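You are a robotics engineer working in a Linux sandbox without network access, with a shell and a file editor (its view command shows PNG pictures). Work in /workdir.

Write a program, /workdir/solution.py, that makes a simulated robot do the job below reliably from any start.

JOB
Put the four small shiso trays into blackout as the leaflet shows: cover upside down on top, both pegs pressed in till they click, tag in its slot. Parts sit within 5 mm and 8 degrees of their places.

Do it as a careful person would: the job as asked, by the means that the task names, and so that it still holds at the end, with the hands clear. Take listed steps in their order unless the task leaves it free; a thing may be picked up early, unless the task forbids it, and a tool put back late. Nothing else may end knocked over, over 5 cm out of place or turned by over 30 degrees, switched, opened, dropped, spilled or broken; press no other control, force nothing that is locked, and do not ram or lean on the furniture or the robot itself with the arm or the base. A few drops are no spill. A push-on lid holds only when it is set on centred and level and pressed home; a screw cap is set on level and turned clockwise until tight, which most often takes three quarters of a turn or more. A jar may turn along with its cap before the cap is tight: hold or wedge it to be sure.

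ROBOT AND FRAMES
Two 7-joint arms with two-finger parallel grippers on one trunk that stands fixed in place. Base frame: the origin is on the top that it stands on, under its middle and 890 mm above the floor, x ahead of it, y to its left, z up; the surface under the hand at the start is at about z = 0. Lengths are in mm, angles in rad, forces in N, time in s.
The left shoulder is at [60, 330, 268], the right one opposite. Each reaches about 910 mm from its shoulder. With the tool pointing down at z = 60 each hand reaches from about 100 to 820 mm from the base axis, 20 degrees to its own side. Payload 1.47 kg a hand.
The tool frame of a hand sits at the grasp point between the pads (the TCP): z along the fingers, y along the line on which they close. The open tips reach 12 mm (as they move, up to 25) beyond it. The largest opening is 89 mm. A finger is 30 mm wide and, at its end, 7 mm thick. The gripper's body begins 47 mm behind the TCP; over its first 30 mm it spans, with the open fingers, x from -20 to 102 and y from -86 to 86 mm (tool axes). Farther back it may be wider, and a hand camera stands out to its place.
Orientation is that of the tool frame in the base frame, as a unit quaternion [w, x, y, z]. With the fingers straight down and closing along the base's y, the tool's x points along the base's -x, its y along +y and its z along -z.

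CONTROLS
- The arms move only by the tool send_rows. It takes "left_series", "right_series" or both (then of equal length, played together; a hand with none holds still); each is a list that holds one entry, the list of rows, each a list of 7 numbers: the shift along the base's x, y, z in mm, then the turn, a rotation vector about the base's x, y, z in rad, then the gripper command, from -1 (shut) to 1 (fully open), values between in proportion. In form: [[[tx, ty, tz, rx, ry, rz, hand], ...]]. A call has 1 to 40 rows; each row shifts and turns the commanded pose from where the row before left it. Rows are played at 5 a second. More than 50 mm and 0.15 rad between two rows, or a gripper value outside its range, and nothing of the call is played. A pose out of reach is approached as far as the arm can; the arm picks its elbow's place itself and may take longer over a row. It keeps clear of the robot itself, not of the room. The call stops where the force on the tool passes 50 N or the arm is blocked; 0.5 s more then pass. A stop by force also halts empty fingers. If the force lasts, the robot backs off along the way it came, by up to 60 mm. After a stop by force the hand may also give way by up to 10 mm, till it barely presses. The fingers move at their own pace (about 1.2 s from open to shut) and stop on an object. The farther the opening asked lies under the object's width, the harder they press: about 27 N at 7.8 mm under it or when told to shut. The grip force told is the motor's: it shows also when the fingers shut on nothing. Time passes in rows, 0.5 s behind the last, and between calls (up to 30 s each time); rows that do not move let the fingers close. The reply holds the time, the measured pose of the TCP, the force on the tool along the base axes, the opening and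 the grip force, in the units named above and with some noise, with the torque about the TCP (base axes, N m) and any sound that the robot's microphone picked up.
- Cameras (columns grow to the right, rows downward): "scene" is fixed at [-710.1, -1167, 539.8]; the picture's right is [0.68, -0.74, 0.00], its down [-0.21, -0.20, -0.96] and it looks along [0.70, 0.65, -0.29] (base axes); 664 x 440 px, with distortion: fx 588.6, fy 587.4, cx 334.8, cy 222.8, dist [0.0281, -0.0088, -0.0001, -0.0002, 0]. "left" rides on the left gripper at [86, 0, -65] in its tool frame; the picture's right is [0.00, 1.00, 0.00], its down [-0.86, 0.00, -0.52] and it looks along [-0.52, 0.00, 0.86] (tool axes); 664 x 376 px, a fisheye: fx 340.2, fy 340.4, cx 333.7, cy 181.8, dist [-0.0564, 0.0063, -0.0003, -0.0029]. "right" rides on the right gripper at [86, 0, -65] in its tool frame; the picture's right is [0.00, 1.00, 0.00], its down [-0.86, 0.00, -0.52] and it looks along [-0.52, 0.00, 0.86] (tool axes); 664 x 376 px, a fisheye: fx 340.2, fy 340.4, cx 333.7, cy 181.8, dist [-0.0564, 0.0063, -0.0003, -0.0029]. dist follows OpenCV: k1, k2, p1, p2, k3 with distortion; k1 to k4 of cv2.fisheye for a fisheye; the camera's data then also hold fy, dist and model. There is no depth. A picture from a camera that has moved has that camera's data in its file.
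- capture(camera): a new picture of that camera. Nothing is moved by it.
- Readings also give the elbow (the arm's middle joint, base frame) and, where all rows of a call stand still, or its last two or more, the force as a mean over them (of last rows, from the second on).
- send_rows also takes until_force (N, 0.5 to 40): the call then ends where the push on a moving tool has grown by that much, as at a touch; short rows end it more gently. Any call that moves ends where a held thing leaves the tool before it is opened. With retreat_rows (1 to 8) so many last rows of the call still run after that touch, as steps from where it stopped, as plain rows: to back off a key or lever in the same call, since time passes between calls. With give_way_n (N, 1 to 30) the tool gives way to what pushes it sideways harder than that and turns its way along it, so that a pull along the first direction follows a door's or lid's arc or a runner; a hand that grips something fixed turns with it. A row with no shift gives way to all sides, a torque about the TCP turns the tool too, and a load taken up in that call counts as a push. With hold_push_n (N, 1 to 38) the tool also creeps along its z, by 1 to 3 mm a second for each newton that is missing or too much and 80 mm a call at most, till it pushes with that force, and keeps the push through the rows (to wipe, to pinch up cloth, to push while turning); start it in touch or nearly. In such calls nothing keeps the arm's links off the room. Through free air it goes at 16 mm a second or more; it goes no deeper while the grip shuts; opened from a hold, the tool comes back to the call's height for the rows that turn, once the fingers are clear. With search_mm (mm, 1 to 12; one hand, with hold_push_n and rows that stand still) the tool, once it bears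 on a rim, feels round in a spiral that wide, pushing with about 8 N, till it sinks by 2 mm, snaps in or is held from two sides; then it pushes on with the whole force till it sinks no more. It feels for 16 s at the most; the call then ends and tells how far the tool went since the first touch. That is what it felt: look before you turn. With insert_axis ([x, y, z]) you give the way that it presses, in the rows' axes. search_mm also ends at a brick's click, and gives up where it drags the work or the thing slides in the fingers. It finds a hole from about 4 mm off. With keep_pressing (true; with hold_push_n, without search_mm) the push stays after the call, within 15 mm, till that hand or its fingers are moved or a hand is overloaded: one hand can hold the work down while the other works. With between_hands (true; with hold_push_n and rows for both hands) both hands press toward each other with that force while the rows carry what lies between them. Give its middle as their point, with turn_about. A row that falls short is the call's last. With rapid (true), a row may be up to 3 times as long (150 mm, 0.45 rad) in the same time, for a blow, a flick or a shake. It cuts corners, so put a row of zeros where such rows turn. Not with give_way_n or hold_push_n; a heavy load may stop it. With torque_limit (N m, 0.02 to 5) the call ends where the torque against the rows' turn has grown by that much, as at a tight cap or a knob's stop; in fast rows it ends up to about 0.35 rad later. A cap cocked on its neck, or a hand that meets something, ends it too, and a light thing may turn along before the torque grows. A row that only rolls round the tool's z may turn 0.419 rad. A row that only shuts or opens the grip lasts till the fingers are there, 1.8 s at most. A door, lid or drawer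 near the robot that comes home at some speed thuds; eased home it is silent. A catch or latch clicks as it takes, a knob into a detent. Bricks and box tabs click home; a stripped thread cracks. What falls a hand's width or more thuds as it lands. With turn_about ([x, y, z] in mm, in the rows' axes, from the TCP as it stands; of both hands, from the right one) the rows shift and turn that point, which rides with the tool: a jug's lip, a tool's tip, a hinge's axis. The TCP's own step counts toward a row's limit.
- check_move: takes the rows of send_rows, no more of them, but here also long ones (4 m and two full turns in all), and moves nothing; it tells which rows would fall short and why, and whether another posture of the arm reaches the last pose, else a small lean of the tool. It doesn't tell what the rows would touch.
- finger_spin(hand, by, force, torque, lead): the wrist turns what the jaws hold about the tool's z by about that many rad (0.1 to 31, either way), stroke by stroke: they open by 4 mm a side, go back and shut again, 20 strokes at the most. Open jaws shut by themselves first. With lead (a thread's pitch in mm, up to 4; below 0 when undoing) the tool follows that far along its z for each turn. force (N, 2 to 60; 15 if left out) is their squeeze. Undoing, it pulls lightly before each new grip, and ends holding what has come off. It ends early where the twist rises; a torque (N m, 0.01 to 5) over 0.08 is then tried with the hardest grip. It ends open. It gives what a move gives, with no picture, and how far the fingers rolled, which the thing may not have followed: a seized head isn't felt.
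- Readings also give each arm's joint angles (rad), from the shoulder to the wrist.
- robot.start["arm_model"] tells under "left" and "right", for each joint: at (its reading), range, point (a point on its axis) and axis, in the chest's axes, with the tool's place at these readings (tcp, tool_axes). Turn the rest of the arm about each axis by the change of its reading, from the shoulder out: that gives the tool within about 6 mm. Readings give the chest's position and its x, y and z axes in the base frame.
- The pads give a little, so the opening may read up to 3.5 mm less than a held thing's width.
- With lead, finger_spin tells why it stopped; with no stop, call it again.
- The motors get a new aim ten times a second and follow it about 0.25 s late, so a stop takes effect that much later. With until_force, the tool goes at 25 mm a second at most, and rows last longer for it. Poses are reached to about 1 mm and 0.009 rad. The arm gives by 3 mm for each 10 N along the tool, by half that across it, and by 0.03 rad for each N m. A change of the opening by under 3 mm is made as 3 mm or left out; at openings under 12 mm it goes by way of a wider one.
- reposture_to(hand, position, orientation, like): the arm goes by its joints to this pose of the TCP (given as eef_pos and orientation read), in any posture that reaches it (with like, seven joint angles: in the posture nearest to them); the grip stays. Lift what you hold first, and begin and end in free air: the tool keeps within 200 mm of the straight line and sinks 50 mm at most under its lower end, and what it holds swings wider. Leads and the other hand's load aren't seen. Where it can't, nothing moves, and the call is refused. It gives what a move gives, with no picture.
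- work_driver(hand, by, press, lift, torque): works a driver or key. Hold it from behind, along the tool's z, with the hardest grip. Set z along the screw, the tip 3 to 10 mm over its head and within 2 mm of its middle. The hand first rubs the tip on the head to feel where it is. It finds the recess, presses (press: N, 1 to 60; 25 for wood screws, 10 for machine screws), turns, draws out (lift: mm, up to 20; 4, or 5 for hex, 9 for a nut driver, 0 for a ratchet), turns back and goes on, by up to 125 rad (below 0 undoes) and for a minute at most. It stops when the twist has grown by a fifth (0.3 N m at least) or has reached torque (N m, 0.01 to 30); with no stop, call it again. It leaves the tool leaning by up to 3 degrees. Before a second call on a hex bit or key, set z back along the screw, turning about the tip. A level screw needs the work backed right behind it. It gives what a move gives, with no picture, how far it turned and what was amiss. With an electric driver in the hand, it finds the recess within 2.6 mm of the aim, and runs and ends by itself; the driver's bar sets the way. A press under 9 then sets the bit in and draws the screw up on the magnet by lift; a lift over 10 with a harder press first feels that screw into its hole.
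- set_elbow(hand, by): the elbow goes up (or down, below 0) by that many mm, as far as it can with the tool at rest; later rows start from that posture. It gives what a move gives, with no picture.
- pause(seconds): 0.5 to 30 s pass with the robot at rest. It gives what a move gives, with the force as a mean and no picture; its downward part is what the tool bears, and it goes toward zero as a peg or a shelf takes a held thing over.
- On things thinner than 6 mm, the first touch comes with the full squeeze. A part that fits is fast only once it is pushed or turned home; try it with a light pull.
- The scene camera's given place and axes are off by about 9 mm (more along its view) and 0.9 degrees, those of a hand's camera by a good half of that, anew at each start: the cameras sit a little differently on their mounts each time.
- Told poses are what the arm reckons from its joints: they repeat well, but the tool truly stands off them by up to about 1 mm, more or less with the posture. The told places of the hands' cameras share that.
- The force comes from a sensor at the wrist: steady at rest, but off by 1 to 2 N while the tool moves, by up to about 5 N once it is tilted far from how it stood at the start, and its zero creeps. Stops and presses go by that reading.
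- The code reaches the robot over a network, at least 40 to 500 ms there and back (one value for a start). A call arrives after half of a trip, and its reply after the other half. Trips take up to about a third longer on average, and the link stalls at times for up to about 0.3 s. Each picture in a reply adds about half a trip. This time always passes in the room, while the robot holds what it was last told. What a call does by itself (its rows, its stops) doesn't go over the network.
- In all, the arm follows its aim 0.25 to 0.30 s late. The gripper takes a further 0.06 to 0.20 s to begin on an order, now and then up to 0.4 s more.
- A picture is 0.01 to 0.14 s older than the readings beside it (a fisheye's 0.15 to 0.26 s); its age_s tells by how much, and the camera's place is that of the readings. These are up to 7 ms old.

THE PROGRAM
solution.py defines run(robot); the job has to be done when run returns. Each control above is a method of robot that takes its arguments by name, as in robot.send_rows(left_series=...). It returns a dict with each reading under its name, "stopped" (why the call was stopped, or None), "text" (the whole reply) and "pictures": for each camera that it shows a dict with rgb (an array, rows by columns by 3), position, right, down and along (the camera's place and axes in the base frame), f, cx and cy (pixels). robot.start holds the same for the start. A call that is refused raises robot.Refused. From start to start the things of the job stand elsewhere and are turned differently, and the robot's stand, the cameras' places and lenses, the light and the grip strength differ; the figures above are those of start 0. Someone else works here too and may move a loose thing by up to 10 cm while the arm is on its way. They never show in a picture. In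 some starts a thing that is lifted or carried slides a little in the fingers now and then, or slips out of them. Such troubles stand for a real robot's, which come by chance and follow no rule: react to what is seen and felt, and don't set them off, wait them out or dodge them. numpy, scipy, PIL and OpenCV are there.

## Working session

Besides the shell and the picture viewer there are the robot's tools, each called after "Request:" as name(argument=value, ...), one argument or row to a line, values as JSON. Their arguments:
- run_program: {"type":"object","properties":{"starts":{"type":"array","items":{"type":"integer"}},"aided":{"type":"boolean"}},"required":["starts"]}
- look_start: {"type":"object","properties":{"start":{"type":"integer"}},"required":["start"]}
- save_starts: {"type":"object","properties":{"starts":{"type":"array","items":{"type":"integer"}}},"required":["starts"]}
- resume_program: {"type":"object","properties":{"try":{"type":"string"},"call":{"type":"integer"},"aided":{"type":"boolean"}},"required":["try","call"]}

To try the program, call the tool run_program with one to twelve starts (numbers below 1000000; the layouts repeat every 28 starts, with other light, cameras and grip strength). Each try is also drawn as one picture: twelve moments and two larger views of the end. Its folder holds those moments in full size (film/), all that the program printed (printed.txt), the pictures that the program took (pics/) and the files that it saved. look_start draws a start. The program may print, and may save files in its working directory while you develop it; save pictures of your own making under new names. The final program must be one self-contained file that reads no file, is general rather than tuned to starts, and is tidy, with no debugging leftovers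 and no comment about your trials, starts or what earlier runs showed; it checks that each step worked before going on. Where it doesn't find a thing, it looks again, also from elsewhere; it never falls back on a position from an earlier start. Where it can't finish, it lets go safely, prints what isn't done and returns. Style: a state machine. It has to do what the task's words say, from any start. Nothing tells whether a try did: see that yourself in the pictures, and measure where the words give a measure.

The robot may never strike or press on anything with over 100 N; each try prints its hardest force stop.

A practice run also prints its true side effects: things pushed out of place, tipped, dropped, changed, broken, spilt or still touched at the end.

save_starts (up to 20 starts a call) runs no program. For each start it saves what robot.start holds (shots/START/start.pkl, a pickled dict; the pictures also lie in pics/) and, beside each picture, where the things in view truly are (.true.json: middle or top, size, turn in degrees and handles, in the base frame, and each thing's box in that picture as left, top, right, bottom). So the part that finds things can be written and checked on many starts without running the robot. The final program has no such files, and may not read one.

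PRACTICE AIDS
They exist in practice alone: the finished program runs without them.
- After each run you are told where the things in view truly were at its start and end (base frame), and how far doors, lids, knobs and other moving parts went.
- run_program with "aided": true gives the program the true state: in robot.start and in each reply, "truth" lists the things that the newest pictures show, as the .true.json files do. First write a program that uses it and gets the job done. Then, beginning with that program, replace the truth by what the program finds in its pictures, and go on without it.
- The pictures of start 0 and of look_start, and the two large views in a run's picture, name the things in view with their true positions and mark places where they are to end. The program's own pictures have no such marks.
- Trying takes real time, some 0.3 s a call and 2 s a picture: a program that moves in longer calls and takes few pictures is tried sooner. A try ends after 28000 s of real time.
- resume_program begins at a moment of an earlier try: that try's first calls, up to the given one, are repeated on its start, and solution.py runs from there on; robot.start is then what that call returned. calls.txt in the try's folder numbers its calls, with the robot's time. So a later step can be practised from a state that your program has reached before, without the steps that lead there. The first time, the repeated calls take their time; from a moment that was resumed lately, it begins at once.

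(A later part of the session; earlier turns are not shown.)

```bash
cd /workdir && cat src/e_eyes.py
```

```text
# ---------------------------------------------------------------- seeing

Edges = collections.namedtuple("Edges", "points steps offsets strengths")

LOOKALIKES = {"peg": (*SEATS, *PEGS, "leaflet"), "bottle": ("tray", "leaflet"), "leaflet": ("board",),
              "board": ("tray", "cover", *SEATS)}


class View:
    """A picture of a hand's camera; `mounts` holds for each hand how its camera sits off the place told."""

    def __init__(self, picture, arm, mounts):
        self.picture, self.side, self.mounts, self.f = picture, arm.side, mounts, picture["f"]
        self.rgb = picture["rgb"].astype(np.float32) / 255
        self.told = arm.pose[0] + arm.pose[1] @ CAMERA_PLACE, np.column_stack([picture[axis] for axis in ("right", "down", "along")])
        self.clear = self.mask_robot(arm)

    @property
    def pose(self):
        return compose(self.told, self.mounts[self.side])

    def project(self, points):
        (eye, axes), lens = self.pose, self.picture
        x, y, z = np.moveaxis((points - eye) @ axes, -1, 0)
        aside = np.hypot(x, y) + 1e-9
        angle = np.minimum(np.arctan2(aside, z), 1.3)
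        bent = angle * np.polyval([*lens["dist"][3::-1], 1], angle * angle) / aside
        return np.stack([lens["f"] * x * bent + lens["cx"], lens["fy"] * y * bent + lens["cy"]], -1).astype(np.float32)

    def sample(self, image, points):
        """Values of an image at points (rows, columns, 3) of the room."""
        return cv2.remap(image, self.project(points), None, cv2.INTER_LINEAR)

    def blot(self, mask, spheres):
        eye, axes = self.pose
        local = (spheres[:, :3] - eye) @ axes
        for centre, radius, pixel in zip(local, spheres[:, 3], self.project(spheres[:, :3])):
            distance = np.linalg.norm(centre)
            if distance > 1.5 * radius and centre[2] > 0.3 * distance:
                cv2.circle(mask, pixel.round().astype(int).tolist(), int(self.f * np.arcsin(radius / distance)), 0, -1)

    def mask_robot(self, arm):
        """1 where the picture shows neither the robot nor the dark rim of the lens."""
        mask = np.zeros(self.rgb.shape[:2], np.float32)
        cv2.circle(mask, (int(self.picture["cx"]), int(self.picture["cy"])), int(self.f * 0.99), 1, -1)
        mask[[0, -1]] = mask[:, [0, -1]] = 0
        self.blot(mask, np.column_stack(arm.other.body(shape=hand_spheres(arm.other.opening))))
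        self.blot(mask, np.column_stack(arm.body())[:10])
        gap, tip, (position, axes) = arm.opening / 2, tip_length(arm.opening), arm.pose
        for s in (1, -1):
            for finger in (block((-15.5, 15.5), (s * (gap - 0.5), s * (gap + 8)), (tip + 0.5, tip - 12)),
                           block((-15.5, 15.5), (s * (gap - 0.5), s * (gap + 14)), (tip - 10, tip - 42)),
                           block((-14, 14), (s * (gap + 2), s * (gap + 22)), (tip - 38, tip - 62))):
                cv2.fillConvexPoly(mask, cv2.convexHull(self.project(finger @ axes.T + position).round().astype(np.int32)), 0)
        return mask

    def unexplained(self, scene, name):
        """The clear part of the picture, less what shows things that could be taken for the named one."""
        mask = self.clear.copy()
        for other in LOOKALIKES.get(kind(name), ("leaflet",)):
            if other in scene:
                points = np.vstack([solid.outline((self.pose[0] - scene[other][0]) @ scene[other][1], 0.03)[0] for solid in SHAPES[other]])
                points = points @ scene[other][1].T + scene[other][0]
                points = points[(points - self.pose[0]) @ self.pose[1][:, 2] > 0]
                if len(points):
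                    cv2.fillConvexPoly(mask, cv2.convexHull(self.project(points).round().astype(np.int32)), 0)
        return mask

    def sharpness(self, points):
        """The weight of this view for points: 1 at 400 mm, more from nearer by."""
        return 400 ** 2 / ((points - self.pose[0]) ** 2).sum(-1)

    def depths(self, scene, names, points):
        """How far the rays toward points go till they meet one of the named things."""
        eye = self.pose[0]
        rays, depths = unit(points - eye), np.full(len(points), np.inf)
        for name in names:
            position, axes = scene[name]
            for solid in SHAPES.get(name, ()):
                depths = np.minimum(depths, solid.depths((eye - position) @ axes, rays @ axes))
        return depths

    def outline(self, scene, name):
        """The outline of a thing as far as it should show: points, their steps of one pixel outward, and the piece of each."""
        eye, (position, axes) = self.pose[0], scene[name]
        found = [(*solid.outline((eye - position) @ axes, 2.5 / self.f), k) for k, solid in enumerate(SHAPES[name]) if solid.colour]
        points, normals = (np.vstack([part[j] for part in found]) @ axes.T for j in (0, 1))
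        points, pieces = points + position, np.concatenate([np.full(len(part[0]), part[2]) for part in found])
        distances = np.linalg.norm(points - eye, axis=1)
        steps = normals * distances[:, None] / self.f
        shows = self.sample(self.clear, points[:, None] + steps[:, None] * vec(-3, 3)[:, None]).min(1) > 0.99
        others = [other for other in scene if other != name]
        for offset in (-1.5, 2):
            shows[shows] = self.depths(scene, others, (points + steps * offset)[shows]) > distances[shows] - 1.5
        limits = np.where(np.array([solid.stands_out for solid in SHAPES[name]])[pieces], distances - 1.5, np.inf)
        for k, solid in enumerate(SHAPES[name]):
            shows &= (pieces == k) | (solid.depths((eye - position) @ axes, unit(points + steps * 2 - eye) @ axes) >= limits)
        return points[shows], steps[shows], pieces[shows]

    def edges(self, scene, name, reach):
        """For each point of the outline, the best fitting edge within `reach` pixels: how far out it lies and how clear it is."""
        points, steps, pieces = self.outline(scene, name)
        offsets, strengths = np.zeros((2, len(points)))
        along = np.arange(-reach - 4, reach + 4.1, 0.5)
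        for k in np.unique(pieces):
            rows = np.flatnonzero(pieces == k)
            profile = self.sample(self.rgb, points[rows, None] + steps[rows, None] * along[:, None])
            inside = cv2.blur(likeness(SHAPES[name][k].colour, profile), (5, 1))
            fall = np.minimum(inside[:, 5:-11] - inside[:, 11:-5], 1)
            contrast = np.linalg.norm(profile[:, 7:-9] - profile[:, 9:-7], axis=2)
            fitness = fall * contrast / (contrast + 0.1) * (1 - 0.4 * (along[8:-8] / reach) ** 2)
            best = fitness.argmax(1)
            window = profile[np.arange(len(rows))[:, None], best[:, None] + np.arange(3, 14)]
            swing = window[:, 1:3].mean(1) - window[:, 8:10].mean(1)
            slope = np.maximum(np.einsum("nkc,nc->nk", window[:, :-2] - window[:, 2:], swing), 0) ** 2
            offsets[rows] = along[best + 8] + slope @ np.arange(-2, 2.1, 0.5) / (slope.sum(1) + 1e-12)
            strengths[rows] = ramp(fall[np.arange(len(rows)), best], 0.12, 0.45)
        return Edges(points, steps, offsets, strengths)


def nudged(pose, twist):
    return pose[0] + twist[:3], turn(twist[3:]) @ pose[1]


def twist_to(pose, goal):
    return np.r_[goal[0] - pose[0], rotvec(goal[1] @ pose[1].T)]


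def stiffness(shifts, turns, axes=np.eye(3)):
    """How firmly a pose is known, from its spread along (mm) and about (degrees) the axes."""
    return np.kron(np.diag([1, 0]), axes / np.square(shifts) @ axes.T) + np.kron(np.diag([0, 1]), axes / np.square(vec(*turns) * DEG) @ axes.T)


MOUNT_STIFFNESS, STEADY = stiffness((4, 4, 8), (0.5, 0.5, 0.5)), stiffness((1.5, 1.5, 3), (10, 10, 10))
# In pixels: the noise of an edge's place, and how much larger or smaller the light makes a whole outline look.
EDGE_NOISE, SWELL = 1.2, 0.35


def adjust(scene, views, beliefs, reaches, calibrate=False):
    """Moves things till their outlines fit the edges in the views. `beliefs` gives a pose and its stiffness for each of them.

    With `calibrate`, the cameras' mounts are fitted too."""
    mounts = views[0].mounts if calibrate else {}
    poses, beliefs = collections.ChainMap(scene, mounts), beliefs | dict.fromkeys(mounts, (level([0, 0, 0], 0), MOUNT_STIFFNESS))
    columns = {name: slice(7 * k, 7 * k + 6) for k, name in enumerate(beliefs)}
    firmness = block_diag(*(block_diag(firm, SWELL ** -2) for _, firm in beliefs.values()))
    for reach in reaches:
        rates, offsets, strengths = [], [], []
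        for view, name in itertools.product(views, [name for name in beliefs if name in scene]):
            edges, (eye, _), told = view.edges(scene, name, reach), view.pose, view.told[1]
            normals = edges.steps / (edges.steps ** 2).sum(1, keepdims=True)
            rate = np.zeros((len(normals), len(firmness)))
            rate[:, columns[name]] = np.hstack([normals, np.cross(edges.points - scene[name][0], normals)])
            rate[:, columns[name].stop] = 1
            if calibrate:
                rate[:, columns[view.side]] = -np.hstack([normals @ told, np.cross(edges.points - eye, normals) @ told])
            rates.append(rate), offsets.append(edges.offsets), strengths.append(edges.strengths)
        rates, offsets, strengths = np.vstack(rates), np.concatenate(offsets), np.concatenate(strengths)
        pull = firmness @ np.concatenate([np.r_[twist_to(poses[name], pose), 0] for name, (pose, _) in beliefs.items()])
        twists = np.zeros(len(pull))
        for scale in np.geomspace(reach, 0.5 + reach / 12, 5):
            weighted = rates.T * strengths / (1 + ((offsets - rates @ twists) / scale) ** 2) ** 2 / EDGE_NOISE ** 2
            twists = np.linalg.solve(weighted @ rates + firmness, weighted @ offsets + pull)
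        for name in beliefs:
            (mounts if name in mounts else scene)[name] = nudged(poses[name], twists[columns[name]])


def support(scene, views, name):
    """How many points of a thing's outline lie on an edge, and how many should."""
    edges = [view.edges(scene, name, 2) for view in views]
    return sum(e.strengths @ np.exp(-(e.offsets / 1.4) ** 2) for e in edges), sum(len(e.offsets) for e in edges)


def plan_outline(name, pose, spacing):
    """Points on a thing's outline as seen from above, and the bearings of the outward normals there."""
    eye, colour, found = (Z * 5000 - pose[0]) @ pose[1], SHAPES[name][0].colour, []
    for solid in SHAPES[name]:
        if solid.colour == colour:
            points, normals = solid.outline(eye, spacing / 5000)
            rays = unit(points + normals * spacing / 3 - eye)
            free = np.all([np.isinf(other.depths(eye, rays)) for other in SHAPES[name] if other.colour == colour], 0)
            found.append(np.column_stack([points @ pose[1].T + pose[0], bearing(pose[1] @ normals.T)])[free])
    return np.vstack(found)


def slopes(views, images, grid):
    """How a colour falls off on a level grid, toward each of 16 bearings; images hold its likeness and a mask."""
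    total, weights = 0, 0.05
    for view, image in zip(views, images):
        flat, mask = cv2.split(view.sample(image, grid))
        weight = (cv2.erode(mask, None) > 0.9) * view.sharpness(grid).astype(np.float32)
        slope = np.array([cv2.Sobel(flat, -1, 0, 1), cv2.Sobel(flat, -1, 1, 0)]) / -4
        total, weights = total + slope * weight * 1.5 / (np.hypot(*slope) + 0.5), weights + weight
    return np.tensordot(np.float32([heading(k * np.pi / 8)[:2] for k in range(16)]), total / weights, 1)


def peaks(scene, views, name, stance, centre, half, count):
    """Poses, turned from a stance about the vertical, at which the views show a thing's colour within its outline."""
    step, period = SEARCH[kind(name)]
    points = plan_outline(name, stance, 2 * step)
    size = np.linalg.norm(points[:, :2], axis=1).max()
    pad = int(size / step) + 2
    xs, ys = (np.arange(-(h // step) - pad, h // step + pad + 1) * step + c for c, h in zip(centre, half))
    images = [cv2.blur(np.dstack([likeness(SHAPES[name][0].colour, view.rgb), view.unexplained(scene, name)]), (3, 3)) for view in views]
    heights = np.round(points[:, 2] / (4 * step))
    maps = {z: slopes(views, images, np.stack(np.meshgrid(xs, ys, [points[heights == z, 2].mean()], indexing="ij"), -1)[:, :, 0])
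            for z in np.unique(heights)}
    yaws = np.linspace(0, period, int(period * size / step / 1.5) + 1, endpoint=False)
    votes = np.zeros((len(yaws), len(xs) - 2 * pad, len(ys) - 2 * pad), np.float32)
    for vote, yaw in zip(votes, yaws):
        cells = np.round(points[:, :3] @ turn(Z * yaw).T / step).astype(int) + pad
        for (i, j, _), z, k in zip(cells, heights, np.round((points[:, 3] + yaw) / np.pi * 8).astype(int) % 16):
            vote += maps[z][k, i:i + vote.shape[0], j:j + vote.shape[1]]
    best, found = votes.max(0) / len(points), []
    while len(found) < count and best.max() > 0.08:
        i, j = np.unravel_index(best.argmax(), best.shape)
        found.append(compose(level([xs[i + pad], ys[j + pad], 0], yaws[votes[:, i, j].argmax()]), stance))
        best[max(i - 5, 0):i + 6, max(j - 5, 0):j + 6] = 0
    return found


def find_print(view, image, pose, half, step, turns):
    """The best match of the tag's print in the plane of its upper face, `half` mm around a pose and turned by one of the angles.

    Some grain keeps blank areas from matching."""
    blur = np.linalg.norm(pose[0] - view.pose[0]) / view.f * 0.8
    model = cv2.GaussianBlur(cv2.resize(LETTERING, None, fx=0.1 / step, fy=0.1 / step, interpolation=cv2.INTER_AREA), None, blur / step)
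    pad, middle, best = int(half / step), pose[0] + pose[1] @ PLATE_MIDDLE, (-1, pose)
    downs, rights = ((np.arange(-pad, n + pad) - (n - 1) / 2) * step for n in model.shape)
    grain = np.random.default_rng(0).normal(0, 0.008, (len(downs), len(rights))).astype(np.float32)
    for angle in turns:
        axes = pose[1] @ turn(X * angle)
        flat = view.sample(image, middle - downs[:, None, None] * axes[:, 2] + rights[:, None] * axes[:, 1]) + grain
        _, score, _, (right, down) = cv2.minMaxLoc(cv2.matchTemplate(flat, model, cv2.TM_CCOEFF_NORMED))
        if score > best[0]:
            best = score, (middle + axes @ (vec(0, right - pad, pad - down) * step - PLATE_MIDDLE), axes)
    return best


# For each kind: the grid step of a search, and the turn after which the outline is about the same.
SEARCH = {"board": (6, np.pi), "leaflet": (10, 2 * np.pi), "bottle": (5, 2 * np.pi), "tray": (6, np.pi / 2), "cover": (6, np.pi / 2),
          "pot": (4, np.pi / 2), "peg": (2.5, 2 * np.pi)}
# The ways in which a kind may lie or stand, the usual one first.
STANCES = {"board": [level([0, 0, 8], 0)], "leaflet": [level([0, 0, 0], 0)], "bottle": [level([0, 0, 0], 0)], "tray": [level([0, 0, 48], 0)],
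           "cover": [level([0, 0, 48], 0), (Z * 8, TURNED_OVER[1]), (Z * 48, TURNED_OVER[1])], "pot": [level([0, 0, 8], 0), level([0, 0, 45], 0)],
           "peg": [(Z * 17, LYING), level([0, 0, 29], 0), (Z * 26, TURNED_OVER[1]), level([0, 0, 58], 0), (Z * 97, LYING), (Z * 106, TURNED_OVER[1])]}
TABLE = vec(330, 0), vec(330, 850)
WIDE, NARROW = (12, 7, 4, 2.5, 2), (4, 2.5, 2)
# The least merit of a sighting that is believed, for each kind, and of one that needs no second thought.
FAIR, GOOD = {"board": 0.35, "leaflet": 0.4, "bottle": 0.2, "tray": 0.45, "cover": 0.45, "pot": 0.45, "peg": 0.5, "tag": 0.65}, 0.7
Sighting = collections.namedtuple("Sighting", "pose hits count")


def merit(sighting):
    return sighting.hits / (sighting.count + 8)


def worth(sighting):
    return sighting.hits * merit(sighting)


class Eyes:
    """Finds the things in the pictures of the hands' cameras and keeps the scene up to date."""

    def __init__(self, link, scene):
        self.link, self.scene = link, scene
        self.mounts = dict.fromkeys(SIDES, level([0, 0, 0], 0))

    def picture(self, arm):
        self.link.rest()
        return View(self.link.robot.capture(camera=arm.side)["pictures"][arm.side], arm, self.mounts)

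    def fit(self, name, views, pose, firmness, reaches):
        trial = Scene(self.scene, **{name: pose})
        adjust(trial, views, {name: (pose, firmness)}, reaches)
        return Sighting(trial[name], *support(trial, views, name))

    def flat(self, name, pose):
        """The stiffness of a thing that lies flat."""
        if kind(name) in SMALL:
            return stiffness((1, 1, 4), (1, 1, 1)) if stands(pose) and pose[0][2] > 45 else stiffness((8, 8, 0.05), (0.15, 0.15, 24))
        return stiffness((8, 8, 0.02), (0.02, 0.02, 4))

    def sight(self, name, views, pose, reaches=WIDE):
        """Fits a thing near a pose: as lying flat or, if that fits much better, as tilted."""
        if name == "tag":
            return self.sight_tag(views, pose)
        rest = self.scene.resting(name, pose)
        flat = self.fit(name, views, rest, self.flat(name, rest), reaches)
        if merit(flat) > 0.8 or kind(name) not in ("pot", "cover", "peg"):
            return flat
        lean = 15 if kind(name) == "peg" else 5
        tilted = self.fit(name, views, pose if apart(pose, rest) > 3 else flat.pose, stiffness((8, 8, 5), (lean,) * 3), reaches)
        return tilted if merit(tilted) > 1.1 * merit(flat) + 0.02 else flat

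    def sight_tag(self, views, pose, half=12.0, turns=np.arange(-16, 17, 4) * DEG):
        """An upright tag shows its edge against the block that it stands in; a lying one is known by its print."""
        if stands(pose):
            pose = self.scene.resting("tag", pose)
            seen = self.fit("tag", views, pose, stiffness((1, 0.3, 0.3), (0.3, 1, 1), pose[1]), NARROW)
            return Sighting(pose, min(seen.hits, 15) * 4.6, 92 if seen.count > 12 else 0)
        found = [Sighting(pose, 0, 0)]
        for view in views:
            if view.sample(view.clear, (pose[0] + pose[1] @ PLATE_MIDDLE)[None, None]) > 0.99 or half > 50:
                image = view.rgb[..., 1] * view.unexplained(self.scene, "tag")
                _, (position, axes) = find_print(view, image, pose, half, 1.0, turns)
                rest = self.scene.resting("tag", (position, axes))
                ray = position + axes @ PLATE_MIDDLE - view.pose[0]
                rest = self.scene.resting("tag", shifted((position, axes), ray * (rest[0][2] - position[2]) / ray[2]))
                score, best = find_print(view, image, rest, 3, 0.25, np.arange(-6, 6.1) * DEG)
                found.append(Sighting(best, 100 * score, 92))
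        return max(found, key=merit)

    def search(self, name, views, centre=TABLE[0], half=TABLE[1]):
        """The best sighting of a thing within a region, given by its middle and half sides."""
        others = Scene({other: pose for other, pose in self.scene.items() if other != name})
        found = [Sighting(None, 0, 0)]
        if not views:
            return found[0]
        if name == "tag":
            found += [self.sight_tag(views, pose) for pose in (others.holder(), others.slot())]
            for view, z in itertools.product(views, (BOARD_TOP, BOARD_TOP + 2 * TRAY_DEPTH)):
                eye, axes = view.pose
                found.append(self.sight_tag([view], (eye + axes[:, 2] * (z - eye[2]) / axes[2, 2], LYING), 0.6 * (eye[2] - z), np.arange(0, 360, 8) * DEG))
            return max(found, key=merit)
        if name in self.scene:
            found.append(self.sight(name, views, self.scene[name]))
        for stance in STANCES[kind(name)]:
            for pose in peaks(others, views, name, stance, centre, half, 4 if kind(name) in ("peg", "board", "bottle") else 2):
                rest = others.resting(name, pose)
                first = self.fit(name, views, rest, self.flat(name, rest), WIDE[:3])
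                turns = np.arange(0, 2 * np.pi - 0.1, SEARCH[kind(name)][1]) if kind(name) != "pot" and merit(first) > 0.25 else [0]
                found += [self.sight(name, views, (first.pose[0], turn(Z * angle) @ first.pose[1]), WIDE[1:]) for angle in turns]
            twins = [pose[0] for other, pose in others.items() if kind(other) == kind(name) == "peg"]
            found = [seen for seen in found if not seen.pose or all(np.linalg.norm(seen.pose[0] - twin) > 14 for twin in twins)]
            if merit(max(found, key=worth)) > GOOD + 0.05:
                break
        return max(found, key=worth)

    def accept(self, name, sighting):
        """Enters a sighting in the scene if it is believable, and tells whether it is."""
        if merit(sighting) < FAIR[kind(name)]:
            return False
        self.scene[name] = sighting.pose
        return True

    def follow(self, name, view):
        """Measures a thing anew if it is in view; tells whether it has kept track.

        It takes clear signs to give up the place at which the thing was last seen."""
        pose, seen = self.scene[name], self.glance(name, view)
        if seen.count < 15:
            return True
        rivals = (lambda: self.sight(name, [view], pose), lambda: self.search(name, [view], pose[0][:2], (130, 130)))
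        for rival in rivals if name in PARTS and not (name == "tag" and stands(pose)) else ():
            if merit(seen) < GOOD:
                other = rival()
                seen = other if worth(other) > 1.3 * worth(seen) + 5 and merit(other) > FAIR[kind(name)] else seen
        if name == "tray":
            seen = seen._replace(pose=spun(seen.pose, np.round(wrap(yaw_of(pose) - yaw_of(seen.pose)) / np.pi) * np.pi))
        return self.accept(name, seen) or merit(seen) > FAIR[kind(name)] / 2

    def glance(self, name, view):
        """The best sighting of a thing very near its last place."""
        pose = self.scene[name]
        return self.sight_tag([view], pose) if name == "tag" else self.fit(name, [view], pose, self.flat(name, pose) + STEADY, NARROW)

    def follow_held(self, name, view, axes):
        """Measures how a part lies between fingers with these axes."""
        if name != "tag":
            seen = self.fit(name, [view], self.scene[name], stiffness((2, 0.7, 2), (1.5, 6, 1.5), axes), WIDE)
            if merit(seen) > FAIR[kind(name)] / 2:
                self.scene[name] = seen.pose

    def review(self, arm, names, held):
        """Takes a picture, measures the held part and the named things and checks the other parts; returns those that it misses."""
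        view = self.picture(arm)
        if held:
            self.follow_held(held, view, arm.pose[1])
        missed = {name for name in names if not self.follow(name, view)}
        others = {name: self.glance(name, view) for name in self.scene if name in PARTS and name not in (*names, held, "tag")}
        return missed | {name for name, seen in others.items() if seen.count > 60 and merit(seen) < 0.15}

    def discover(self, names, views):
        """Seeks things all over the top; returns those that it does not find."""
        for name in names:
            if not self.accept(name, self.search(name, views)):
                self.scene.pop(name, None)
        return [name for name in names if name not in self.scene]

    def calibrate(self, views):
        """Fits the cameras' mounts together with the large things that are known."""
        beliefs = {}
        for name in ("board", "tray", "cover", *SEATS):
            if name in self.scene:
                pose, rest = self.scene[name], self.scene.resting(name, self.scene[name])
                beliefs[name] = (rest, self.flat(name, rest)) if apart(pose, rest) < 2.5 else (pose, stiffness((8, 8, 3), (3, 3, 8)))
        adjust(self.scene, views, beliefs, WIDE, calibrate=True)

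    def survey(self, views):
        """Finds the large things, first roughly, which tells how the cameras sit; returns those that it does not find."""
        for name in ("tray", *SEATS, "board"):
            if pose := self.search(name, views).pose:
                self.scene[name] = pose
        self.calibrate(views)
        return self.discover(("tray", "cover", "board", *SEATS, "leaflet", "bottle"), views)
```

```bash
cd /workdir && cat src/f_plans.py
```

```text
# ---------------------------------------------------------------- planning the steps
# The choice of each option is a function that gives its path for the scene as last seen.

# By how much the fingers open wider than what they are to grip.
PLAY = {"pot": 26, "cover": 14.5, "peg": 8, "tag": 11}
POT_OPENING, EAR_OPENING = KNOB_WIDTH + PLAY["pot"], EAR_WIDTH + PLAY["cover"]
LOADS = {"pot": POT_SPHERES, "cover": COVER_SPHERES, "peg": PEG_SPHERES, "tag": TAG_SPHERES}
READY, CARRY_HEIGHT = 65.0, 100.0
# Pinched by an ear, the cover turns in the fingers under its weight; friction holds it between two angles.
DROOP, HANGING = 64 * DEG, 97 * DEG
# Pinched deep by upright fingers, it sags by this much and locks.
SAG = 20 * DEG
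COVER_HANG, TRIP_OVERLAP = EAR_END + HOLE, 5.0
RAISED, TRIPPED = 6, 11
EASY = 3.3


def option(path_of, penalty, *arguments):
    def choice():
        return path_of(*arguments)
    choice.arguments = arguments
    return choice, choice(), penalty


def visit(tool):
    """Tool poses: ready, at work, withdrawn."""
    return [shifted(tool, Z * READY), tool, shifted(tool, Z * READY)]


def pick_and_place(start, goal, grasp, lift, detour=0.0):
    """Tool poses: ready, grasp, lifted, on the way, over the goal, at the goal, withdrawn."""
    first, last = compose(start, grasp), compose(goal, grasp)
    up, over = (shifted(tool, Z * max(lift - part[0][2], 45)) for tool, part in ((first, start), (last, goal)))
    return [shifted(first, Z * READY), first, up, shifted(between(up, over, 0.5), X * detour), over, last, shifted(last, Z * READY)]


def raising(cover, tilt, lean):
    """Stations (cover, grasp angle) on which its +y ear is lifted round the other one till it hangs.

    The fingers start `tilt` off upright, leaning away from the cover, and end leaning by `lean` toward its open side."""
    up = cover[1][2, 2] > 0
    foot = cover[0] + cover[1] @ (vec(0, -158, -TRAY_DEPTH) if up else vec(0, -EAR_END, 0))
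    chord = cover[0] + cover[1] @ PIVOT - foot
    out, slope = unit(chord * [1, 1, 0]), np.arcsin(unit(chord)[2])
    sense, droop = (1, DROOP) if up else (-1, np.pi - HANGING)
    stations = [(cover, sense * (90 * DEG - tilt))]
    for fraction, rise in ((0.35, 0), (0.7, 0), (1, 0), (1, 1)):
        angle = slope + (droop - slope) * fraction
        pivot = foot + (out * np.cos(angle) + Z * np.sin(angle)) * np.interp(fraction, [0, 1], [np.linalg.norm(chord), COVER_HANG + 12])
        pivot[2] = max(foot[2], BOARD_TOP) + COVER_HANG + 25 if rise else pivot[2]
        stations.append((raised(pivot, -out * sense, angle if up else np.pi - angle), sense * (90 * DEG - tilt - angle)))
    return stations + [(raised(pivot, -out * sense, HANGING), hanging_grasp(lean))]


def hanging_grasp(lean):
    return lean + 90 * DEG - HANGING


def laying(tray, lean, end, tilt, skew):
    """Stations on which the hanging cover trips over the end of one ear of the tray and comes down toward `end`.

    With `skew` it comes down turned about that ear's hole."""
    facing = turn(Z * skew) @ tray[1][:, 1] * end
    trip, stations = tray[0] - tray[1][:, 1] * end * HOLE - facing * (EAR_END - HOLE), []
    for angle, back in zip(vec(83, 83, 68, 52, 36, 22, 10, abs(skew) / DEG / 8) * DEG, (22, 0, 0, 0, 0, 0, 0, 0)):
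        length = COVER_HANG - np.interp(angle / DEG, [20, 60], [0, TRIP_OVERLAP])
        pivot = trip + (facing * np.cos(angle) + Z * np.sin(angle)) * length + (Z * np.cos(angle) - facing * np.sin(angle)) * EAR_THICK / 2
        grasp = np.interp(angle / DEG, [0, 83], [tilt - 90 * DEG, hanging_grasp(lean)])
        stations.append((raised(pivot - facing * back, facing, np.pi - angle), grasp))
    return stations


def swing_between(a, b, long_way):
    swing = wrap(bearing(b[1][:, 2]) - bearing(a[1][:, 2]))
    return swing - 2 * np.pi * np.sign(swing) * long_way


def carrying(first, last, long_way, bends, height):
    """Stations between two hanging ones, with the cover's lower end at `height`.

    `bends` has two rows (x, y, turn) by which the way leaves the straight one."""
    (a, angle), (b, _) = first, last
    swing = swing_between(a, b, long_way)
    return [((vec(*(a[0] + (b[0] - a[0]) * f)[:2] + bend[:2], height + EAR_END), turn(Z * (swing * f + bend[2])) @ a[1]), angle)
            for f, bend in zip((0, 1 / 3, 2 / 3, 1), np.pad(bends, ((1, 1), (0, 0))))]


def ear_path(stations, sign):
    poses = [compose(pose, ear_grasp(angle, sign)) for pose, angle in stations]
    return [shifted(poses[0], Z * READY), *poses, shifted(poses[-1], Z * READY)]


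def peg_pinches():
    """Sets of (grasp, penalty) by which a lying peg is moved as it lies, each with the width that it grips; the plainest first."""
    for tilt, angle in itertools.product(vec(0, 25, 45) * DEG, vec(0, 90, 20, -20, 75, 105, 40, -40) * DEG):
        offsets = (0, -6, 6, -11, 11) if tilt == 0 else (0, -3, 3)
        yield [(peg_pinch(angle + half, offset, tilt, sign), abs(offset) / 25 + abs(np.sin(2 * angle)))
               for offset in offsets for sign in (1, -1) for half in ((0, np.pi) if tilt else (0,))], np.ptp(peg_outline(angle))


def tag_pinches():
    for tilts in ((0,), (20, -20), (40, -40)):
        yield [(lying_tag_grasp(tilt * DEG, sign), 0) for tilt in tilts for sign in (1, -1)], TAG_WIDTH


def room_for(spheres, obstacles):
    return min((box.distance(spheres[:, :3]) - spheres[:, 3]).min() for box in obstacles)


def cheapest(plans, count=6):
    return list(itertools.islice(plans, count))


def cost_of(pair):
    return pair[0].cost + pair[1].cost + 0.1 * np.abs(pair[0].exit - pair[1].entry).max()


class Planner:
    """Finds clear paths for each step, cheapest first."""

    def __init__(self, link, scene):
        self.link, self.scene = link, scene
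        self.arms = list(link.arms.values())

    def either_arm(self, options, obstacles, opening, guesses=8):
        return sorted((p for arm in self.arms for p in arm.plans(options, obstacles, opening, guesses=guesses)), key=lambda p: p.cost)

    def transfers(self, options, obstacles, opening, load_of):
        """The best ways to carry a part along paths from `pick_and_place`."""
        return cheapest(p for p in self.either_arm(options, obstacles, opening) if p.carries(load_of(p), 2, 4, obstacles))

    def view(self, arms, target, distance, azimuths, slants):
        """Ways to have a hand's camera look at a point, so far off the vertical; the azimuth is the side on which it rides."""
        def path(azimuth, slant):
            axes = turn(Z * azimuth) @ turn(Y * (slant - CAMERA_SLANT)) @ np.diag([1.0, -1.0, -1.0])
            return [(target - axes @ (CAMERA_PLACE + distance * CAMERA_AIM), axes)]

        options = [option(path, k / 2, azimuth * DEG, slant * DEG) for azimuth in azimuths for k, slant in enumerate(slants)]
        return sorted((p for arm in arms for p in arm.plans(options, self.scene.obstacles(), FULL_OPENING, guesses=16)), key=lambda p: p.cost)

    def pot(self, colour):
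        scene = self.scene

        def path(azimuth, tilt, sign, quarter, detour):
            grasp = compose(level([0, 0, 0], azimuth), knob_grasp(tilt, sign))
            return pick_and_place(scene[colour], spun(scene.seat(colour), quarter), grasp, CARRY_HEIGHT, detour)

        def load_of(plan):
            return placed(POT_SPHERES, compose(inverse(plan.path[1]), scene[colour]))

        twist = yaw_of(scene[colour]) - yaw_of(scene["tray"])
        quarters = [q for q in np.arange(4) * 90 * DEG if abs(wrap(q - twist)) < 130 * DEG]
        for tilts, detours in (([0], [0, -80]), ([0, 25 * DEG], [0, 110]), ([0, 25 * DEG, 40 * DEG], [-150, 0, 200])):
            options = [option(path, tilt + abs(detour) / 400 + 0.2 * abs(wrap(quarter - twist)), azimuth, tilt, sign, quarter, detour)
                       for azimuth in np.arange(0, 360, 30) * DEG for tilt in tilts for sign in ((1, -1) if tilt else (1,))
                       for quarter in quarters for detour in detours]
            plans = self.transfers(options, scene.obstacles(colour), POT_OPENING, load_of)
            if plans and (plans[0].cost < 1.6 or len(tilts) > 1):
                break
        return plans

    def lay_downs(self):
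        """Each (arm, sign, lean, end, tilt, skew) with which the hanging cover can be laid on the tray."""
        obstacles, found = self.scene.obstacles("ears", "cover"), []
        for skews in ([0], [-5 * DEG, 5 * DEG], [-10 * DEG, 10 * DEG]):
            for arm, sign, lean in itertools.product(self.arms, (1, -1), vec(-20, 5, 30) * DEG):
                options = [(way, ear_path(laying(self.scene["tray"], lean, *way), sign)[1:], 0)
                           for way in itertools.product((1, -1), (0, 25 * DEG), skews)]
                load = placed(COVER_SPHERES, inverse(ear_grasp(hanging_grasp(lean), sign)))
                ways = {p.choice for p in arm.plans(options, obstacles, EAR_OPENING, guesses=20) if p.carries(load, 0, 1, [])}
                found += [(arm, sign, lean, *way) for way in sorted(ways)]
            if found:
                break
        return found

    def raisings(self, covers, arm, sign, lean):
        """Plans to raise the cover from any of these poses; their choice is (index, half turn, tilt)."""
        tilts = vec(55, 65) * DEG if covers[0][1][2, 2] > 0 else vec(0, 25) * DEG
        options = [((k, half, tilt), ear_path(raising(spun(cover, half), tilt, lean), sign)[:-1], tilt - tilts[0])
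                   for k, cover in enumerate(covers) for half in (0, np.pi) for tilt in tilts]
        return arm.plans(options, self.scene.obstacles("ears", "cover"), EAR_OPENING, guesses=20 if len(covers) == 1 else 4)

    def cover(self, lay_downs, rounds=8):
        """Ways to raise the cover by an ear till it hangs, carry it over and lay it down the other way up."""
        scene, rng = self.scene, self.link.rng
        obstacles, hindrances = scene.obstacles("ears", "cover"), scene.obstacles("cover") + ROBOT_STAND

        def stations(lean, half, tilt, end, last_tilt, skew, long_way, bends, height):
            rise, fall = raising(spun(scene["cover"], half), tilt, lean), laying(scene["tray"], lean, end, last_tilt, skew)
            return rise + carrying(rise[-1], fall[0], long_way, bends, height) + fall

        def path(sign, *way):
            return ear_path(stations(*way), sign)

        def free(poses):
            swept = [placed(COVER_SPHERES, between(a, b, f)) for a, b in zip(poses, poses[1:]) for f in np.linspace(0, 1, 5)]
            return room_for(np.vstack(swept), hindrances) > 0

        def clear_of_arms(plan):
            sign, lean = plan.choice.arguments[:2]
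            return plan.carries(placed(COVER_SPHERES, inverse(ear_grasp(hanging_grasp(lean), sign))), RAISED, TRIPPED, [])

        ends = []
        for grip, falls in itertools.groupby(lay_downs, lambda way: way[:3]):
            rises = sorted({p.choice[1:] for p in self.raisings([scene["cover"]], *grip)})
            ends += [(*grip, *rise, *fall[3:]) for fall in falls for rise in rises]
        plans = []
        for attempt in range(rounds if ends else 0):
            bends = (rng.normal(0, 1, (2, 3)) * vec(70, 50, 0.4) + vec(30, 0, 0)) * (attempt % 4 > 0)
            options = {arm: [] for arm in self.arms}
            for (arm, sign, *way), long_way in itertools.product(ends, (False, True)):
                for height in (40, 100):
                    poses = [pose for pose, _ in stations(*way, long_way, bends, height)[RAISED - 1:TRIPPED]]
                    swing = abs(swing_between(poses[0], poses[-1], long_way))
                    if swing < 4.8 and free(poses[:-1]):
                        length = sum(np.linalg.norm(a[0] - b[0]) for a, b in zip(poses, poses[1:]))
                        options[arm].append(option(path, swing / 5 + length / 800 + (way[2] + way[4] - 1) * 1.2, sign, *way, long_way, bends, height))
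                        break
            for arm in self.arms:
                plans += cheapest(filter(clear_of_arms, arm.plans(options[arm], obstacles, EAR_OPENING)), 2)
            if plans and min(p.cost for p in plans) < 2.8 + 0.15 * attempt:
                break
        return sorted(plans, key=lambda p: p.cost)

    def free_spots(self, name, xs, yaws, room):
        """Poses on the board with room to spare for a part that lies as it does now."""
        scene, part = self.scene, self.scene[name]
        height = BOARD_TOP + (TRAY_DEPTH if name == "cover" else SMALL[kind(name)] / 2)
        axes = np.eye(3) if name == "cover" else LYING
        spots = [compose(scene["board"], (vec(x, y, height - BOARD_TOP), turn(Z * yaw) @ axes))
                 for x in xs for y in np.arange(-420, 421, 60) for yaw in yaws]
        others = scene.obstacles(name, "board") + [box.placed(scene["board"]) for box in BULK["board"] if box is not BOARD]
        return [spot for spot in spots if room_for(placed(LOADS[kind(name)], spot), others) > room
                and np.linalg.norm(spot[0] - part[0]) + 100 * np.linalg.norm(rotvec(spot[1] @ part[1].T)) > 25]

    def cover_shift(self, lay_downs):
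        """Ways to carry the cover, open side up, to a place from which it can be laid on the tray."""
        scene, now = self.scene, self.scene["cover"]
        spots = self.free_spots("cover", (-20, 30), np.arange(0, 180, 22.5) * DEG, 12)
        ease = {}
        for grip in {way[:3] for way in lay_downs} if spots else ():
            for p in self.raisings(spots, *grip):
                ease[p.choice[0]] = min(p.cost, ease.get(p.choice[0], np.inf))

        def path(k, half, goal_half, sign, lift):
            grasp = ear_grasp(90 * DEG, sign, 11, -3.5)
            return pick_and_place(spun(scene["cover"], half), spun(spots[k], goal_half), grasp, lift)

        def load_of(plan):
            held = inverse(ear_grasp(90 * DEG, plan.choice.arguments[3], 11, -3.5))
            sagging = compose(held, (PIVOT - turn(X * SAG) @ PIVOT, turn(X * SAG)))
            return np.vstack([placed(COVER_SPHERES, held), placed(COVER_SPHERES, sagging)])

        best = sorted(ease, key=lambda k: ease[k] + np.linalg.norm(spots[k][0] - now[0]) / 500)
        for k in best[:14]:
            options = [option(path, abs(wrap(yaw_of(now) + half - yaw_of(spots[k]) - goal_half)) / 3 + lift / 200, k, half, goal_half, sign, lift)
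                       for half in (0, np.pi) for goal_half in (0, np.pi) for sign in (1, -1) for lift in (170, 235)]
            plans = self.transfers(options, scene.obstacles("ears", "cover"), EAR_OPENING, load_of)
            if plans and Planner(self.link, Scene(scene, cover=spots[k])).cover(lay_downs, 4):
                return plans
        return []

    def fetch_and_set(self, name, goal, grasps, width, pick_turns=((0, 0),), place_turns=((0, 0),)):
        """Pairs of plans that take a small part and set it at `goal()`; the arm may change its posture in between.

        `grasps` are pairs (grasp, penalty); the turns are pairs (angle about the part's z, penalty)."""
        def fetch(k, angle):
            return visit(compose(spun(self.scene[name], angle), grasps[k][0]))

        def deliver(k, angle):
            return visit(compose(spun(goal(), angle), grasps[k][0]))

        obstacles, opening, pairs = self.scene.obstacles(name, "ears"), width + PLAY[kind(name)], []
        for arm in self.arms:
            options = [option(fetch, cost + grasps[k][1], k, angle) for k in range(len(grasps)) for angle, cost in pick_turns]
            picks = arm.plans(options, obstacles, opening)
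            for k in {p.choice.arguments[0] for p in picks}:
                places = arm.plans([option(deliver, cost, k, angle) for angle, cost in place_turns], obstacles, opening)
                pairs += itertools.product(cheapest((p for p in picks if p.choice.arguments[0] == k), 3), cheapest(places, 3))
        return sorted(pairs, key=cost_of)

    def upright(self, name, goal):
        """Ways to stand a peg or the tag in the hole where it has the pose `goal()` once it is home."""
        def grasps(grasp, tilts, penalty):
            return [(grasp(tilt * DEG, sign), tilt * penalty) for tilt in tilts for sign in (1, -1)]

        standing = stands(self.scene[name])
        if name == "tag":
            turns = [(0, 0), (np.pi, 0)]
            if standing:
                return self.fetch_and_set(name, goal, grasps(standing_tag_grasp, (0, 20, 35, 50), 1 / 40), TAG_THICK, turns, turns)
            return self.fetch_and_set(name, goal, grasps(lying_tag_grasp, (32, 45, 56), 0), TAG_WIDTH, place_turns=turns)
        ways = grasps(standing_peg_grasp, (0, 22, 45), 1 / 30) if standing else grasps(lying_peg_grasp, (32, 45), 0)
        pick_turns = [(angle * DEG, 0) for angle in (range(0, 360, 30) if standing else [0])]
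        place_turns = [(angle * DEG, abs(angle) / 80) for angle in range(-120, 121, 20)]
        return self.fetch_and_set(name, lambda: shifted(goal(), Z * PEG_PROUD), ways, HEAD_WIDTH, pick_turns, place_turns)

    def shift(self, name, goal):
        """Ways to move a lying peg or tag to a place from which it can be stood at `goal()`."""
        spots = self.free_spots(name, (-50, 30), np.arange(0, 360, 90) * DEG, 70)
        spots.sort(key=lambda spot: np.linalg.norm(spot[0] - goal()[0]) + np.linalg.norm(spot[0] - self.scene[name][0]) / 2)
        onward = ((spot, Planner(self.link, Scene(self.scene, **{name: spot})).upright(name, goal)) for spot in spots[:32])
        for spot in cheapest((spot for spot, pairs in onward if pairs and cost_of(pairs[0]) < EASY - 0.3), 1):
            pairs = []
            for grasps, width in tag_pinches() if name == "tag" else peg_pinches():
                pairs += self.fetch_and_set(name, lambda: spot, grasps, width)
                if pairs and min(map(cost_of, pairs)) < EASY:
                    break
            return sorted(pairs, key=cost_of)
        return []

    def press(self, name, end):
        """Ways to press on the head of a peg that stands in its hole."""
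        def path(azimuth, tilt, sign):
            return visit(compose(spun(self.scene.hole(end), azimuth), peg_press(tilt, sign)))

        options = [option(path, tilt / 15, azimuth * DEG, tilt * DEG, sign)
                   for azimuth in range(-120, 121, 30) for tilt in (0, 20, 40) for sign in (1, -1)]
        return cheapest(self.either_arm(options, self.scene.obstacles(name), 0))
```

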